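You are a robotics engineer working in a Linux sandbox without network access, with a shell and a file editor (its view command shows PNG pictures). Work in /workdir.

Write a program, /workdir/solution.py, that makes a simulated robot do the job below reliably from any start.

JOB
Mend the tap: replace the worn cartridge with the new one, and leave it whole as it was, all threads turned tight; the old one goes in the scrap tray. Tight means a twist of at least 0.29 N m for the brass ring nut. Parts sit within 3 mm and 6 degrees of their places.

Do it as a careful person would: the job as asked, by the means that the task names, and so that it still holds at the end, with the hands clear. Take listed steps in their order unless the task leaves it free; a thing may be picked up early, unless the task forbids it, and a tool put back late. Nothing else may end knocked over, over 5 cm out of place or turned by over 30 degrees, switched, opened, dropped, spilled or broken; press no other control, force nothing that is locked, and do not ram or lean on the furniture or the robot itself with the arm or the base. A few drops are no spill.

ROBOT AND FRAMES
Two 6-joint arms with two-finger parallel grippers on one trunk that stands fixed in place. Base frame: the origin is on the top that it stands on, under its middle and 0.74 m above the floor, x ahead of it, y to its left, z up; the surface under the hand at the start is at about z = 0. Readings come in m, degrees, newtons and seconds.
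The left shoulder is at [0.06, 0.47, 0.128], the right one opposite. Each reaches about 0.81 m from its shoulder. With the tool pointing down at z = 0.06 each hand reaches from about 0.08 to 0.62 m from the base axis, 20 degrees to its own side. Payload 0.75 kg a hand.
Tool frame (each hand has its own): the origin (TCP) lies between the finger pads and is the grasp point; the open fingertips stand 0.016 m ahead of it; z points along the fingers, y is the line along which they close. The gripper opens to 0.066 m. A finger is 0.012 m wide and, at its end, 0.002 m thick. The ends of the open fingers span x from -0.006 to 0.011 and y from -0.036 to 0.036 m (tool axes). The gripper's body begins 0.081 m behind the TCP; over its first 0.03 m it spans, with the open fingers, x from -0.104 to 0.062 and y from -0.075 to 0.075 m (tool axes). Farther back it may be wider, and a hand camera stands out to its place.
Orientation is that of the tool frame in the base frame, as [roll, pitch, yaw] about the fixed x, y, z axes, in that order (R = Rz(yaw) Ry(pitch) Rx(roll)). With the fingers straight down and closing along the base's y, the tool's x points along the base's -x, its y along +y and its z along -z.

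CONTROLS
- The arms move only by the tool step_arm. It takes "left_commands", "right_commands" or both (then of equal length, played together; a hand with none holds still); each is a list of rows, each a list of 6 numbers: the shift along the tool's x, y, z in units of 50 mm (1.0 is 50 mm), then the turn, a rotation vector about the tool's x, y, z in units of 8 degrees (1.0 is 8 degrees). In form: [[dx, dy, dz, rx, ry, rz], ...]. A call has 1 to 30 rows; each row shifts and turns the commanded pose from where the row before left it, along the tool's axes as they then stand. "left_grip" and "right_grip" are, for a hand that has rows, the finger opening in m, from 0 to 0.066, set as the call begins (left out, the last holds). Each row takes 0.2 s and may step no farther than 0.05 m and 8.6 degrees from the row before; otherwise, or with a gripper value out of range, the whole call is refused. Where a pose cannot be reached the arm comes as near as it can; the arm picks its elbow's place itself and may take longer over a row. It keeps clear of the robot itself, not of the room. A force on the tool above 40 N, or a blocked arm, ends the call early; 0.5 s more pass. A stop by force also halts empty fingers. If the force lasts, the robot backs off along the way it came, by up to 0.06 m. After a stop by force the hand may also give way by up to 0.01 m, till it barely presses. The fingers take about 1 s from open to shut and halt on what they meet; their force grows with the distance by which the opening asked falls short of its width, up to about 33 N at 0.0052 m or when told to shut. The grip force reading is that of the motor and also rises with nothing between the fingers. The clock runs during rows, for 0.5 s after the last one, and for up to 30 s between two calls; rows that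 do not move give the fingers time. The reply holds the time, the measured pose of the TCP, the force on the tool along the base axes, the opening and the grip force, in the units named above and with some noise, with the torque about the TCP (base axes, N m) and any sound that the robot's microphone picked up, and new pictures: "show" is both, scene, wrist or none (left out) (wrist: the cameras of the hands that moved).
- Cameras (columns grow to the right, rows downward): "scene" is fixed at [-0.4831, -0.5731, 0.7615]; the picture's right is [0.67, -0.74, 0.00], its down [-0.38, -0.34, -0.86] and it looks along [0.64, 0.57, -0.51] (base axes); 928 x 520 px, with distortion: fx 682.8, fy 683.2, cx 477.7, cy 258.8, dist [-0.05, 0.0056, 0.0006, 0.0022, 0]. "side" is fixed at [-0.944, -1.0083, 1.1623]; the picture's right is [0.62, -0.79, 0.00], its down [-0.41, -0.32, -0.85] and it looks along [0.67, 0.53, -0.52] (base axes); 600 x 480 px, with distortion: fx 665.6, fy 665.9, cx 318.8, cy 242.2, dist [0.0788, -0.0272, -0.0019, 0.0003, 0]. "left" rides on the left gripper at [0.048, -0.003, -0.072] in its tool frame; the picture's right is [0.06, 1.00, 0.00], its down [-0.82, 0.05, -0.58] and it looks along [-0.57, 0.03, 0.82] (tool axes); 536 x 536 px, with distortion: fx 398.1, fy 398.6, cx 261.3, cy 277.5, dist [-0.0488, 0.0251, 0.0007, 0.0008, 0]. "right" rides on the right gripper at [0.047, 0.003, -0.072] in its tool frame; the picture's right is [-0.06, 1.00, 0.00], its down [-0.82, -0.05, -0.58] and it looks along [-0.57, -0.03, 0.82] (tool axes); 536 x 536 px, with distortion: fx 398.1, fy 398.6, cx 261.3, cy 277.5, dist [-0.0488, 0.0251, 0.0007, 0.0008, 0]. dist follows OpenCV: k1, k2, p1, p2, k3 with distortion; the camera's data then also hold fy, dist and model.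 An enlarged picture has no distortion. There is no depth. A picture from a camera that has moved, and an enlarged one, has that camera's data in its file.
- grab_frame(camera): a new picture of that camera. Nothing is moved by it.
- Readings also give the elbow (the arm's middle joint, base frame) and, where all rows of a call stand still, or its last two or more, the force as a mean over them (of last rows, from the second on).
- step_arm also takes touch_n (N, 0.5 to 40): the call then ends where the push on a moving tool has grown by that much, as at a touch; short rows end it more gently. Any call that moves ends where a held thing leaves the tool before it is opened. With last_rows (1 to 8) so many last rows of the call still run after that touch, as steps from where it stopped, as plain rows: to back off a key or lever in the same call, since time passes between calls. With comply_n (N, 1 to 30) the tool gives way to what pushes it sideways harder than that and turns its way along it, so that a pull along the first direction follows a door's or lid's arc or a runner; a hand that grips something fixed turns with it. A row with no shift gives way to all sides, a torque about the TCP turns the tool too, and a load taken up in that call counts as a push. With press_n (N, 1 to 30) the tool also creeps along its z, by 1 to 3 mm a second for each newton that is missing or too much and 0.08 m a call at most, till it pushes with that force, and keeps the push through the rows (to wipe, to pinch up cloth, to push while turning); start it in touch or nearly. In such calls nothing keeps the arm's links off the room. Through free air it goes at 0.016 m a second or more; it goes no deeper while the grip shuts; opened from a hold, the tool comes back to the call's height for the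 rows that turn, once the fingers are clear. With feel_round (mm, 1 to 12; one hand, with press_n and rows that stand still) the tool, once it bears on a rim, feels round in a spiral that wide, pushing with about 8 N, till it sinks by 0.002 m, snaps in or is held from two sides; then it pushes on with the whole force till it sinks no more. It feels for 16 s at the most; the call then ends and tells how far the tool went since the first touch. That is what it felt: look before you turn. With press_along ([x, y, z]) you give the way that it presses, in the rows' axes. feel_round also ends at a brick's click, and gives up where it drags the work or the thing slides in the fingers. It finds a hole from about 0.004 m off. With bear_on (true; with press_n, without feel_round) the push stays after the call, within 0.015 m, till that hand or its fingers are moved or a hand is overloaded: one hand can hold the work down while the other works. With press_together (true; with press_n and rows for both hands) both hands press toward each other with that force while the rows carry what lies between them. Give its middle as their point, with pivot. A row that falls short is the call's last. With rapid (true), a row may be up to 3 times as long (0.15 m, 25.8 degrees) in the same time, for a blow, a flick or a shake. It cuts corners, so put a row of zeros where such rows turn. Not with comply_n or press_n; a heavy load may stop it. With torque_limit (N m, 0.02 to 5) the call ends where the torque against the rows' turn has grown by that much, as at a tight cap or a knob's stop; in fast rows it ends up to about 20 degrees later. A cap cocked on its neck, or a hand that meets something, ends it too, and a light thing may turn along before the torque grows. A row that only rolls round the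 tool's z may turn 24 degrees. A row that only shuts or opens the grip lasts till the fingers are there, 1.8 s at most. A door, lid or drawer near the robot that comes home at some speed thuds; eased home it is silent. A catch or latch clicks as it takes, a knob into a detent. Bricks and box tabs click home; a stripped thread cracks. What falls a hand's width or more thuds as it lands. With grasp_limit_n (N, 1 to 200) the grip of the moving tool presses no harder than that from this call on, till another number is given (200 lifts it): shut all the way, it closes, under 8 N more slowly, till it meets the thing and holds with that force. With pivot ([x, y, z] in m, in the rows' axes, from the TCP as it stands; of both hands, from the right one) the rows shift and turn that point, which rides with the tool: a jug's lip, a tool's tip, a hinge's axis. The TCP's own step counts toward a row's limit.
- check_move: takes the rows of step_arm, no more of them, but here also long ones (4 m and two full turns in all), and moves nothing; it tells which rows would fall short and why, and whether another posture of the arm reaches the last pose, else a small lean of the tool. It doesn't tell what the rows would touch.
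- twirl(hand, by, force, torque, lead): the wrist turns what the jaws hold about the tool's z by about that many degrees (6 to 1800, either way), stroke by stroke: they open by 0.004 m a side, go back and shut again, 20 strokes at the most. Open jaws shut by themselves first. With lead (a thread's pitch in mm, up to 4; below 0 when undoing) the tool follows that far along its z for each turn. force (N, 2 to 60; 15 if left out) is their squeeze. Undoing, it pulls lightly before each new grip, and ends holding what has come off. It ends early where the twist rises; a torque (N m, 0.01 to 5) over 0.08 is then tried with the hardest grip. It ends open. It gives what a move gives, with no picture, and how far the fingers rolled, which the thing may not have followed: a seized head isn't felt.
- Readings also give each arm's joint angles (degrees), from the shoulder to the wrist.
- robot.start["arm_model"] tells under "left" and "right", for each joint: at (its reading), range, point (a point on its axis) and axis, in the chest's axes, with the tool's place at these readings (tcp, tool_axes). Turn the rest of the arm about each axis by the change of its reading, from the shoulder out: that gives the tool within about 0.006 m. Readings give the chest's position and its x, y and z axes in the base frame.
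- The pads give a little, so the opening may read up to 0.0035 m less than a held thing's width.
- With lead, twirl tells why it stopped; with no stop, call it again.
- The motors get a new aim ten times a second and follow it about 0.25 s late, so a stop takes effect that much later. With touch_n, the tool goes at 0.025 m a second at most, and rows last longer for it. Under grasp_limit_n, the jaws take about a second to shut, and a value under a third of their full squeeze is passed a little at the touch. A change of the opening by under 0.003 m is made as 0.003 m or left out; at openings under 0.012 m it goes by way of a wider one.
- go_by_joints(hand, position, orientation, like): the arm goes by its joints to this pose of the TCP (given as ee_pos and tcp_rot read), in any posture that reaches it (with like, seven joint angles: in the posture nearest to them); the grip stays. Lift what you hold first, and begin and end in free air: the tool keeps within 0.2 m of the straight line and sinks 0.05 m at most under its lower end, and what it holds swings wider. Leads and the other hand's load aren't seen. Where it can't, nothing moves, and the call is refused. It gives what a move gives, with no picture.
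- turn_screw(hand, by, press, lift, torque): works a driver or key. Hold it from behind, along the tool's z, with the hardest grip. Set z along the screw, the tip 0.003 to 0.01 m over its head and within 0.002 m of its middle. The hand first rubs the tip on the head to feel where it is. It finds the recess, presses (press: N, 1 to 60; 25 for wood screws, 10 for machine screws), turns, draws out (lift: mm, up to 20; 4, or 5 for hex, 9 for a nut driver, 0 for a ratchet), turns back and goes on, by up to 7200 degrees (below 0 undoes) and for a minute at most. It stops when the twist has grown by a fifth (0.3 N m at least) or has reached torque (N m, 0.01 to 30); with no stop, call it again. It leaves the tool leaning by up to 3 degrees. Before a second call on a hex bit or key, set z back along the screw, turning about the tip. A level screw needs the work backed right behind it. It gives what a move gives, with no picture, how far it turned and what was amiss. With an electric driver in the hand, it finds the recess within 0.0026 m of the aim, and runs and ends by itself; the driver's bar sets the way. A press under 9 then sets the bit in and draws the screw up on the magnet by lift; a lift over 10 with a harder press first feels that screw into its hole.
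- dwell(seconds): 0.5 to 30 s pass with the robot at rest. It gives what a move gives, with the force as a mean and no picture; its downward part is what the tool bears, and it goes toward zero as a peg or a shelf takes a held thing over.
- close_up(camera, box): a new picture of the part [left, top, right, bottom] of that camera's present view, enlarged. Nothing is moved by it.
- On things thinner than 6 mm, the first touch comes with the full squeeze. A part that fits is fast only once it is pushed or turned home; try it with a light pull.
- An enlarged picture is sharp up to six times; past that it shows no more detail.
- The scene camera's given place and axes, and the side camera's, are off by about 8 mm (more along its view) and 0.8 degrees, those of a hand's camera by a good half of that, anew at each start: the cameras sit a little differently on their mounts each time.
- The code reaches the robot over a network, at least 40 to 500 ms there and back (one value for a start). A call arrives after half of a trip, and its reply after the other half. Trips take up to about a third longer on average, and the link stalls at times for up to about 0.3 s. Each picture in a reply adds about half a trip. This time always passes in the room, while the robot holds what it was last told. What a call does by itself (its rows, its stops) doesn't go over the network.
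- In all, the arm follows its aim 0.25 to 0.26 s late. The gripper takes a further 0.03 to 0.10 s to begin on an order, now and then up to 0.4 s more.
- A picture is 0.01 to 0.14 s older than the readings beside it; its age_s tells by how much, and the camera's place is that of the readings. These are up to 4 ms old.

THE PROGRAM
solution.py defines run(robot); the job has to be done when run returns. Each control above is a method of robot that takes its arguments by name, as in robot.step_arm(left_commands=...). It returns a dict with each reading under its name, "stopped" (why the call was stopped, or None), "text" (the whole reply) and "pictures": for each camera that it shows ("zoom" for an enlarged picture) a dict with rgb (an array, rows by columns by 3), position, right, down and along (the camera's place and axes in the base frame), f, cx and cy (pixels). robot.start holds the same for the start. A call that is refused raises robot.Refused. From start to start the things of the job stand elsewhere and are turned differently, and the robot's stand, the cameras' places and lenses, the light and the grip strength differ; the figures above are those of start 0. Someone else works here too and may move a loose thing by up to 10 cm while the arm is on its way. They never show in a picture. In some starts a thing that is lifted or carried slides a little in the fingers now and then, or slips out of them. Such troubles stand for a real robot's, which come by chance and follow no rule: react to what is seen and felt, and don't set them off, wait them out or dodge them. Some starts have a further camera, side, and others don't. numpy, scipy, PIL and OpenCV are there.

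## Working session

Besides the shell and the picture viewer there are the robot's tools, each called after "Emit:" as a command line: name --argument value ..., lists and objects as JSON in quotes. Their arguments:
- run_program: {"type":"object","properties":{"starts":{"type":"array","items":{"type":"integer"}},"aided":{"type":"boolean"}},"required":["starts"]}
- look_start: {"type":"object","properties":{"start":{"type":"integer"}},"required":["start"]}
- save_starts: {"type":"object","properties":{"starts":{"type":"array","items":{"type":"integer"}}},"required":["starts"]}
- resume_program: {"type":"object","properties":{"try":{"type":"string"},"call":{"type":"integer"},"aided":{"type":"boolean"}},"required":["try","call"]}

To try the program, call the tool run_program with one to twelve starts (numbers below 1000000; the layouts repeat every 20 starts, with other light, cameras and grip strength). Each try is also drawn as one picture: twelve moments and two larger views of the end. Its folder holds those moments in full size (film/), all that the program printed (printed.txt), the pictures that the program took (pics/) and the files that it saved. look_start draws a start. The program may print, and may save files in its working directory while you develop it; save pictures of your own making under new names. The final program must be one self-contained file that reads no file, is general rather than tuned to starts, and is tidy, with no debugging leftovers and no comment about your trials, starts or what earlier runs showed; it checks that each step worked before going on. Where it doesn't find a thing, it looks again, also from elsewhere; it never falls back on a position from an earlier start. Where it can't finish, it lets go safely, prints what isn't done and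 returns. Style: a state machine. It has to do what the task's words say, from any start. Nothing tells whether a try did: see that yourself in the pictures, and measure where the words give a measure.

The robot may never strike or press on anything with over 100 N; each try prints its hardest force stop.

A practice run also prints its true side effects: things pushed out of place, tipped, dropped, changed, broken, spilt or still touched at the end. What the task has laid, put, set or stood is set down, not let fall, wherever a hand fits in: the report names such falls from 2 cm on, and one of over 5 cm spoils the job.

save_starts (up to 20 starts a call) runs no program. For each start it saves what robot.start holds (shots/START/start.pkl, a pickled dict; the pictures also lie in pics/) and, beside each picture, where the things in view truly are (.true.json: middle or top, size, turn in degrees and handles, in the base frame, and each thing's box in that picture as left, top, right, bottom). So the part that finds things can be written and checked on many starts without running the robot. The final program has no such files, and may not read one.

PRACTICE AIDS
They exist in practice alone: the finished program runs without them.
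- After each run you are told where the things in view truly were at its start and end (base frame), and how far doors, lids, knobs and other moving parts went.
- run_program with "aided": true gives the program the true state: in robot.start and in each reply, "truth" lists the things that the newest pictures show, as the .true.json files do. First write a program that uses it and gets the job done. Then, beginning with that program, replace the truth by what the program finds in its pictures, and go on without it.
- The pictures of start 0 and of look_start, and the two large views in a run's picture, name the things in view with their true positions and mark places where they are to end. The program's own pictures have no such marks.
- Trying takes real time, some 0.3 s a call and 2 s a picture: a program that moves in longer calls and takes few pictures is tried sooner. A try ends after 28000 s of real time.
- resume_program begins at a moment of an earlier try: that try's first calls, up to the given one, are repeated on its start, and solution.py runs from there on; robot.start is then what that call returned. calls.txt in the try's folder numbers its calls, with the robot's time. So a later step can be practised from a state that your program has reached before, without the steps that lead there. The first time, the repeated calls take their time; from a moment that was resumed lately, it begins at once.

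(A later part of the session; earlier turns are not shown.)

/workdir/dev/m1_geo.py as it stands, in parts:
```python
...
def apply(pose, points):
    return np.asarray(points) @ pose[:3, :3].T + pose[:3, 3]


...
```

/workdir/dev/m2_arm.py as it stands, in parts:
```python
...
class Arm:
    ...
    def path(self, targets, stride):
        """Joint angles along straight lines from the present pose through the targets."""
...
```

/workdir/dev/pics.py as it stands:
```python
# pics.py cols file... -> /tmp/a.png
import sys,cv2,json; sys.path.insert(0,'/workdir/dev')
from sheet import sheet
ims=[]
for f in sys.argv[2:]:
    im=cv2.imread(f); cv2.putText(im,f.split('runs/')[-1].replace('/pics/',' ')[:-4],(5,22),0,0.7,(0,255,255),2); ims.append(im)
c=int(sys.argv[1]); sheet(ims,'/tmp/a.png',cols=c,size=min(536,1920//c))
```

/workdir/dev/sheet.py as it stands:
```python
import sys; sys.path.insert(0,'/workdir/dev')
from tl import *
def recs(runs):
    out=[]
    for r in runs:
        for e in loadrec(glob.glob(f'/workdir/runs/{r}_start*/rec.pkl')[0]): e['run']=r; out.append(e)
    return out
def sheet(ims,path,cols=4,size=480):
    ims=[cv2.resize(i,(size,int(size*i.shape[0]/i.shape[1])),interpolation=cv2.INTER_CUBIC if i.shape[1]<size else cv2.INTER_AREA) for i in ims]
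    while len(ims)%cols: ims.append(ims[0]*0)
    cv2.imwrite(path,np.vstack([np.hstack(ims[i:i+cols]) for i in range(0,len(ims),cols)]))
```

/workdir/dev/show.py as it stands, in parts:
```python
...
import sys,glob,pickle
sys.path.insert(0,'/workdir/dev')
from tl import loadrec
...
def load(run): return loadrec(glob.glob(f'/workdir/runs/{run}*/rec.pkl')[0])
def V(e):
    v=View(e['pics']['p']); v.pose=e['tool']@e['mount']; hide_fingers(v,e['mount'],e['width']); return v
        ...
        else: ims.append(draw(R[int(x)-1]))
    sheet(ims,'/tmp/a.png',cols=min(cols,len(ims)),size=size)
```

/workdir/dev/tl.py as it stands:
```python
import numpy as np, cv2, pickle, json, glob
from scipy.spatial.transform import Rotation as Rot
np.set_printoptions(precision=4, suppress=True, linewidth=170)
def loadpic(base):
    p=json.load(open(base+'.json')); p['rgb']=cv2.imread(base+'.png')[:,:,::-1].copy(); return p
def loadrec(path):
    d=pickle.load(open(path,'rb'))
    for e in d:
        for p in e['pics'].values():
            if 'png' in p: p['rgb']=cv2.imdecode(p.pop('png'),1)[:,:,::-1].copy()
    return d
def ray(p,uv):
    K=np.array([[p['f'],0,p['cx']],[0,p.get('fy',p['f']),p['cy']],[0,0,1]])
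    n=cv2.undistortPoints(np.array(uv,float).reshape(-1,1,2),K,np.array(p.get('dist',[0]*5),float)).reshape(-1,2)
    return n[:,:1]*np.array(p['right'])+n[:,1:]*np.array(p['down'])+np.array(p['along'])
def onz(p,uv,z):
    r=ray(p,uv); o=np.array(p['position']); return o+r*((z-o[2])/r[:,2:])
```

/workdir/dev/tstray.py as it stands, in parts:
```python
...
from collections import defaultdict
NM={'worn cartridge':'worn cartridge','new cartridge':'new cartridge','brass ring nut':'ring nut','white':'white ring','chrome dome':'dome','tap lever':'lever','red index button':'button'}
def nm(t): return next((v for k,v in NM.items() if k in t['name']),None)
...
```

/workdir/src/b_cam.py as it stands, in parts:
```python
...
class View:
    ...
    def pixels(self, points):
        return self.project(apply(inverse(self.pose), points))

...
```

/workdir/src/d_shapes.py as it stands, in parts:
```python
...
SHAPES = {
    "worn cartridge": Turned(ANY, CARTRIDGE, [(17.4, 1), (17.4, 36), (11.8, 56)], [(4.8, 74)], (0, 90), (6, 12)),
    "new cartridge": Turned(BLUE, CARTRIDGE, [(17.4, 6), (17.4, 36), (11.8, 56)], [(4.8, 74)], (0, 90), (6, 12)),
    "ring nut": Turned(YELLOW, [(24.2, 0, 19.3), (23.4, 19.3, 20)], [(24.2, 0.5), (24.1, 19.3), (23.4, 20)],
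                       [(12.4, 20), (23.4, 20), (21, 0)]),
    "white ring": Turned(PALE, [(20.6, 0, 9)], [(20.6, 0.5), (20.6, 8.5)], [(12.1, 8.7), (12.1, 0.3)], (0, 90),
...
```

Emit:
run_program --starts '[432,434,435,437,438,439]'

```text
start 432: the program ran to its end; ended at 1674 s after 982 calls; force stops 0; side effects: none; picture: runs/057_start432/film.png
truly, at the start (base frame, m): new cartridge middle [0.398, 0.043, 0.038], turned -171.0 degrees; chrome dome middle [0.27, 0.15, 0.12], turned -90.0 degrees; tap lever middle [0.233, 0.15, 0.157], turned -90.0 degrees; red index button middle [0.27, 0.15, 0.168], turned -90.0 degrees; scrap tray top [0.12, -0.144, 0.004], turned -63.0 degrees; scrap tray middle [0.12, -0.144, 0.015], turned -63.0 degrees; tap leaflet middle [0.534, 0.315, 0.133], turned -85.0 degrees
truly, at the end (base frame, m): new cartridge middle [0.27, 0.15, 0.12], turned 172.0 degrees; chrome dome middle [0.27, 0.15, 0.12], turned -90.0 degrees; tap lever middle [0.233, 0.15, 0.157], turned -90.0 degrees; red index button middle [0.27, 0.15, 0.168], turned -92.0 degrees; worn cartridge middle [0.12, -0.144, 0.042], turned -149.0 degrees; scrap tray top [0.12, -0.144, 0.004], turned -63.0 degrees; tap leaflet middle [0.534, 0.315, 0.133], turned -85.0 degrees
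The ring nut is tight at 0.50 N m.
put_on: the left arm was stopped: stopped in row 8 (left hand): the held thing left the tool; the commanded pose is now the measured one
lay_down: the left arm was stopped: stopped in row 3 (left hand): the held thing left the tool; the commanded pose is now the measured one
lay_down: the lever does not meet the table where it should
lay_down: the left arm was stopped: stopped in row 28 (left hand): the held thing left the tool; the commanded pose is now the measured one
The tap is mended and the worn cartridge is in the scrap tray.

start 434: the program ran to its end; ended at 1512 s after 809 calls; force stops 0; side effects: none; picture: runs/057_start434/film.png
truly, at the start (base frame, m): new cartridge middle [0.201, -0.043, 0.038], turned -43.0 degrees; chrome dome middle [0.22, 0.1, 0.12], turned -90.0 degrees; tap lever middle [0.183, 0.1, 0.157], turned -90.0 degrees; red index button middle [0.22, 0.1, 0.168], turned -90.0 degrees; scrap tray top [0.061, -0.153, 0.004], turned -60.0 degrees; tap leaflet middle [0.429, 0.383, 0.133], turned -89.0 degrees; scrap tray middle [0.061, -0.153, 0.015], turned -60.0 degrees
truly, at the end (base frame, m): new cartridge middle [0.22, 0.1, 0.12], turned -28.0 degrees; chrome dome middle [0.22, 0.1, 0.12], turned -90.0 degrees; tap lever middle [0.183, 0.1, 0.157], turned -90.0 degrees; red index button middle [0.22, 0.1, 0.168], turned -93.0 degrees; worn cartridge middle [0.059, -0.157, 0.042], turned 14.0 degrees; scrap tray top [0.061, -0.153, 0.004], turned -60.0 degrees; tap leaflet middle [0.429, 0.383, 0.133], turned -89.0 degrees
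The ring nut is tight at 0.50 N m.
The tap is mended and the worn cartridge is in the scrap tray.

start 435: the program ran to its end; ended at 1565 s after 837 calls; force stops 0; side effects: none; picture: runs/057_start435/film.png
truly, at the start (base frame, m): new cartridge middle [0.453, 0.035, 0.038], turned 141.0 degrees; chrome dome middle [0.32, 0.1, 0.12], turned -90.0 degrees; tap lever middle [0.283, 0.1, 0.157], turned -90.0 degrees; red index button middle [0.32, 0.1, 0.168], turned -90.0 degrees; scrap tray top [0.307, -0.134, 0.004], turned -70.0 degrees; scrap tray middle [0.307, -0.134, 0.015], turned -70.0 degrees; tap leaflet middle [0.454, 0.386, 0.133], turned -74.0 degrees
truly, at the end (base frame, m): new cartridge middle [0.32, 0.1, 0.12], turned -18.0 degrees; chrome dome middle [0.32, 0.1, 0.12], turned -93.0 degrees; tap lever middle [0.283, 0.1, 0.157], turned -90.0 degrees; red index button middle [0.32, 0.1, 0.168], turned -94.0 degrees; worn cartridge middle [0.304, -0.136, 0.042], turned -120.0 degrees; scrap tray top [0.307, -0.134, 0.004], turned -70.0 degrees; tap leaflet middle [0.454, 0.386, 0.133], turned -74.0 degrees
The ring nut is tight at 0.54 N m.
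The tap is mended and the worn cartridge is in the scrap tray.

start 437: the program ran to its end; ended at 1349 s after 892 calls; force stops 0; side effects: none; picture: runs/057_start437/film.png
truly, at the start (base frame, m): new cartridge middle [0.21, 0.066, 0.038], turned 82.0 degrees; chrome dome middle [0.32, 0.1, 0.12], turned -90.0 degrees; tap lever middle [0.283, 0.1, 0.157], turned -90.0 degrees; red index button middle [0.32, 0.1, 0.168], turned -90.0 degrees; scrap tray top [0.183, -0.075, 0.004], turned -118.0 degrees; scrap tray middle [0.183, -0.075, 0.015], turned -118.0 degrees; tap leaflet middle [0.546, 0.356, 0.133], turned -89.0 degrees
truly, at the end (base frame, m): new cartridge middle [0.32, 0.1, 0.12], turned -67.0 degrees; chrome dome middle [0.32, 0.1, 0.12], turned -92.0 degrees; tap lever middle [0.283, 0.1, 0.157], turned -90.0 degrees; red index button middle [0.32, 0.1, 0.168], turned -92.0 degrees; worn cartridge middle [0.183, -0.08, 0.042], turned 14.0 degrees; scrap tray top [0.183, -0.075, 0.004], turned -118.0 degrees; tap leaflet middle [0.546, 0.356, 0.133], turned -89.0 degrees
The ring nut is tight at 0.49 N m.
The tap is mended and the worn cartridge is in the scrap tray.

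start 438: the program ran to its end; ended at 2012 s after 1072 calls; force stops 0; side effects: none; picture: runs/057_start438/film.png
truly, at the start (base frame, m): new cartridge middle [0.133, -0.033, 0.038], turned 149.0 degrees; chrome dome middle [0.22, 0.05, 0.12], turned -90.0 degrees; tap lever middle [0.183, 0.05, 0.157], turned -90.0 degrees; red index button middle [0.22, 0.05, 0.168], turned -90.0 degrees; scrap tray top [0.183, -0.265, 0.004], turned -82.0 degrees; scrap tray middle [0.183, -0.265, 0.015], turned -82.0 degrees; tap leaflet middle [0.526, 0.267, 0.133], turned -102.0 degrees
truly, at the end (base frame, m): new cartridge middle [0.22, 0.05, 0.12], turned 174.0 degrees; chrome dome middle [0.22, 0.05, 0.12], turned -90.0 degrees; tap lever middle [0.183, 0.05, 0.157], turned -90.0 degrees; red index button middle [0.22, 0.05, 0.168], turned -82.0 degrees; worn cartridge middle [0.182, -0.265, 0.042], turned 0.0 degrees; scrap tray top [0.183, -0.265, 0.004], turned -82.0 degrees; tap leaflet middle [0.526, 0.267, 0.133], turned -102.0 degrees; scrap tray middle [0.183, -0.265, 0.015], turned -82.0 degrees
lay_down: the left arm was stopped: stopped in row 23 (left hand): the held thing left the tool; the commanded pose is now the measured one
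The ring nut is tight at 0.49 N m.
press_home: the button does not go home
The tap is mended and the worn cartridge is in the scrap tray.

start 439: the program ran to its end; ended at 1240 s after 795 calls; force stops 0; side effects: none; picture: runs/057_start439/film.png
truly, at the start (base frame, m): new cartridge middle [0.235, 0.031, 0.038], turned 77.0 degrees; chrome dome middle [0.32, 0.1, 0.12], turned -90.0 degrees; tap lever middle [0.283, 0.1, 0.157], turned -90.0 degrees; red index button middle [0.32, 0.1, 0.168], turned -90.0 degrees; scrap tray top [0.376, -0.16, 0.004], turned -68.0 degrees; scrap tray middle [0.376, -0.16, 0.015], turned -68.0 degrees; tap leaflet middle [0.472, 0.461, 0.133], turned -73.0 degrees
truly, at the end (base frame, m): new cartridge middle [0.32, 0.1, 0.12], turned 109.0 degrees; chrome dome middle [0.32, 0.1, 0.12], turned -28.0 degrees; tap lever middle [0.283, 0.1, 0.157], turned -90.0 degrees; red index button middle [0.32, 0.1, 0.168], turned -86.0 degrees; worn cartridge middle [0.37, -0.161, 0.042], turned -133.0 degrees; scrap tray top [0.376, -0.16, 0.004], turned -68.0 degrees; tap leaflet middle [0.472, 0.461, 0.133], turned -73.0 degrees
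The ring nut is tight at 0.49 N m.
pick_up: the left arm was stopped: stopped in row 6 (left hand): the held thing left the tool; the commanded pose is now the measured one
The tap is mended and the worn cartridge is in the scrap tray.
```

```bash
cd /workdir; python3 - <<'EOF'
import sys; sys.path.insert(0,'/workdir/dev')
from show import *
R=load('051_start66'); ims=[]
for part,state in (('white ring','pick_up'),('white ring','inspect'),('dome','pick_up'),('button','pick_up'),('new cartridge','pick_up'),('new cartridge','inspect')):
    e=[e for e in R if e['part']==part and e['state']==state][0]
    v=V(e); P=e['fits'][-1][0]; c=v.pixels(apply(P,SHAPES[part].middle)[None])[0]
    im=cv2.getRectSubPix(v.rgb[:,:,::-1].astype(np.uint8),(240,240),tuple(map(float,c)))
    im=cv2.resize(im,(480,480),interpolation=cv2.INTER_CUBIC); cv2.putText(im,part+' '+state,(5,22),0,0.7,(0,255,255),2); ims.append(im)
sheet(ims,'/tmp/a.png',cols=3,size=480)
EOF
```

```text
(no output)
```

View /tmp/a.png

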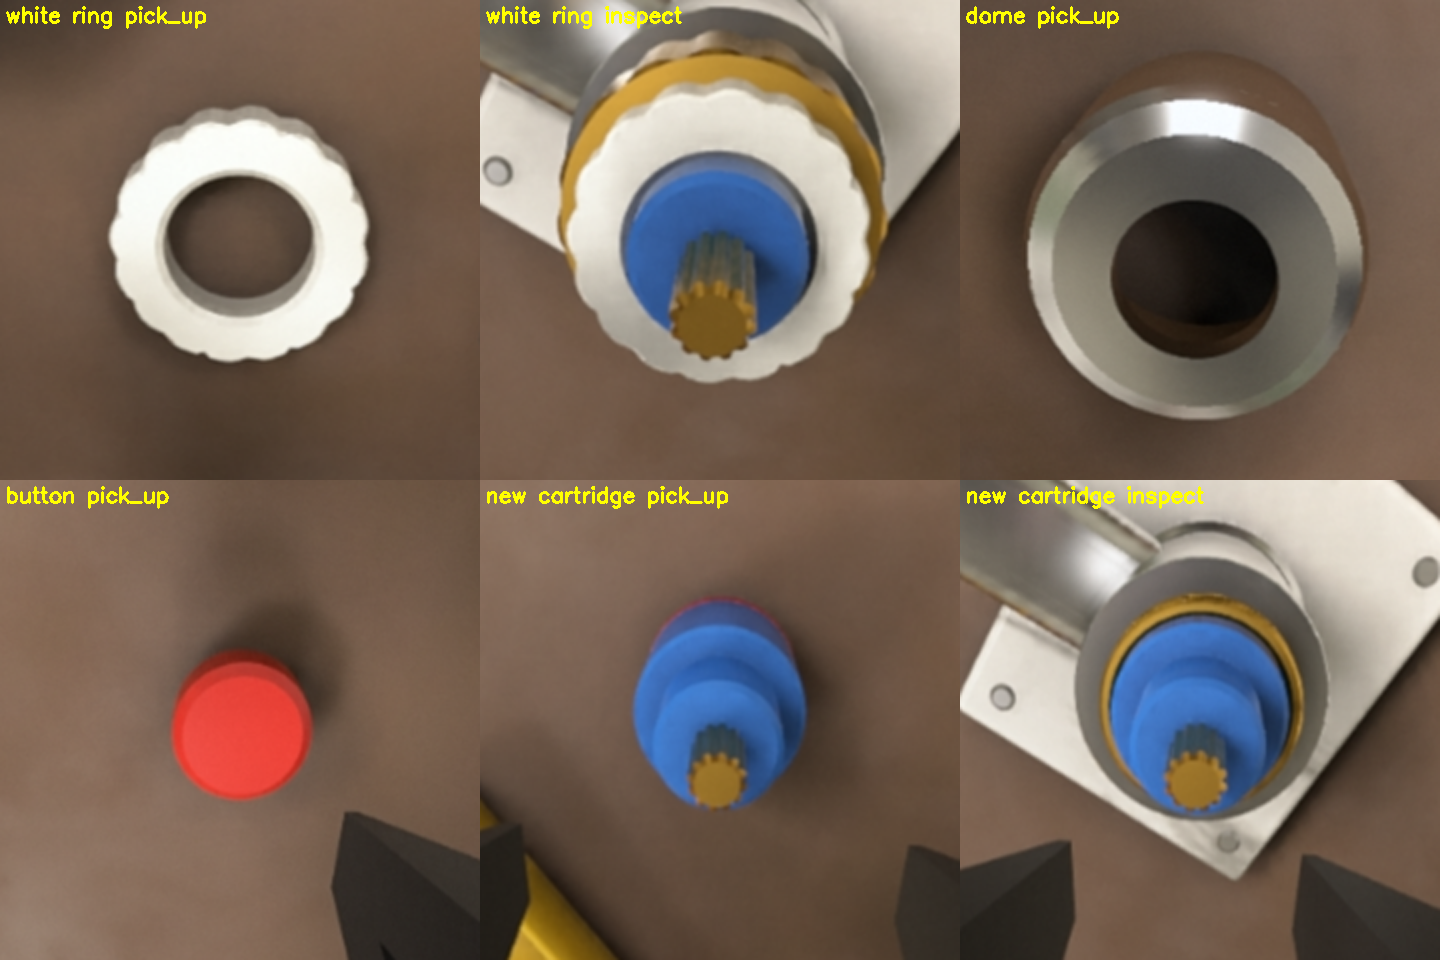

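```bash
cd /workdir; cmp solution.py keep/final_c.py && cmp solution.py runs/057_start439/solution.py && echo same; python3 dev/pics.py 3 $(for r in 057_start432 057_start438; do ls runs/$r/film/*.png | tail -1; ls runs/$r/pics/*_left.png | sort -t/ -k4 -n | tail -2; done); cat runs/05[267]_start4*/printed.txt | grep -o "tight at [0-9.]*" | sort | sed -n '1p;$p'; grep -c "left the tool" runs/05[267]_start4*/printed.txt | grep -v ":0"
```

```text
same
tight at 0.48
tight at 0.58
runs/056_start422/printed.txt:1
runs/057_start432/printed.txt:3
runs/057_start438/printed.txt:1
runs/057_start439/printed.txt:1Traceback (most recent call last):
  File "/workdir/dev/pics.py", line 7, in <module>
    c=int(sys.argv[1]); sheet(ims,'/tmp/a.png',cols=c,size=min(536,1920//c))
                        ~~~~~^^^^^^^^^^^^^^^^^^^^^^^^^^^^^^^^^^^^^^^^^^^^^^^
  File "/workdir/dev/sheet.py", line 11, in sheet
    cv2.imwrite(path,np.vstack([np.hstack(ims[i:i+cols]) for i in range(0,len(ims),cols)]))
                                ~~~~~~~~~^^^^^^^^^^^^^^^
    return _nx.concatenate(arrs, 1, dtype=dtype, casting=casting)
           ~~~~~~~~~~~~~~~^^^^^^^^^^^^^^^^^^^^^^^^^^^^^^^^^^^^^^^
ValueError: all the input array dimensions except for the concatenation axis must match exactly, but along dimension 0, the array at index 0 has size 335 and the array at index 1 has size 536
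```

View /tmp/a.png

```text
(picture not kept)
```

View /workdir/runs/057_start432/film.png

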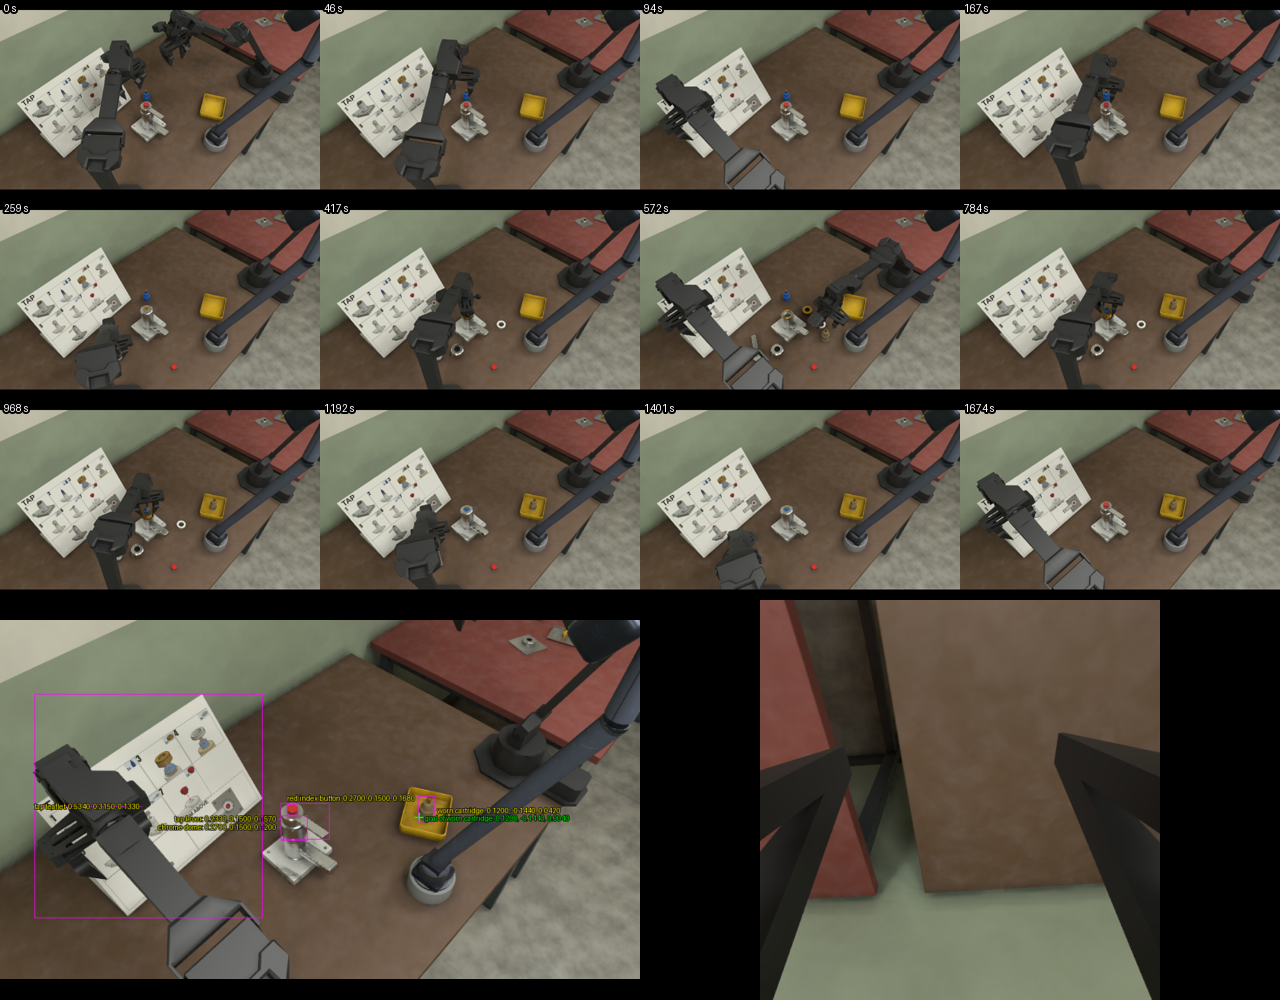

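View /workdir/runs/057_start438/film.png

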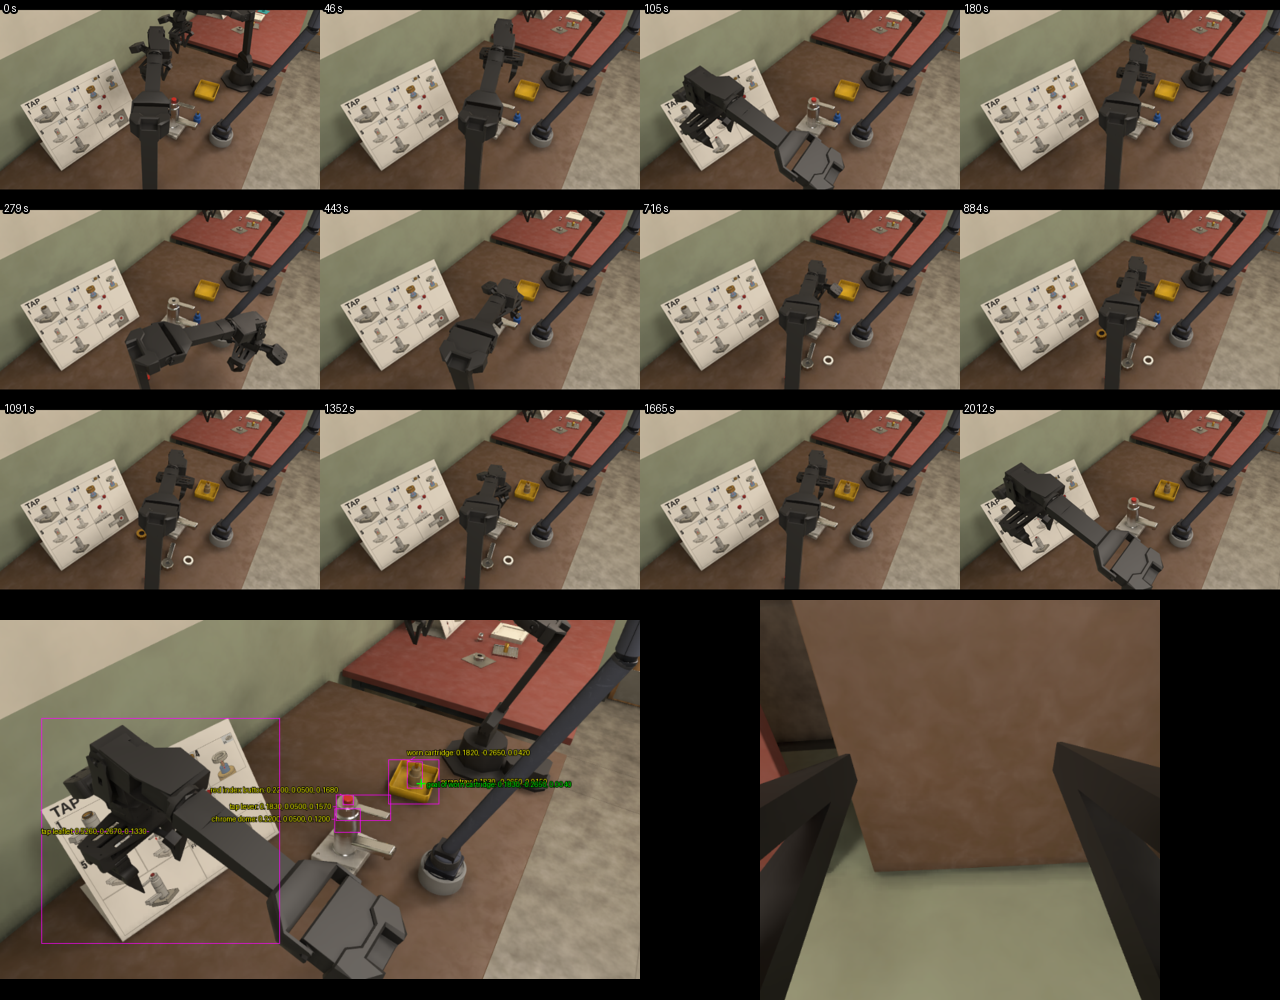

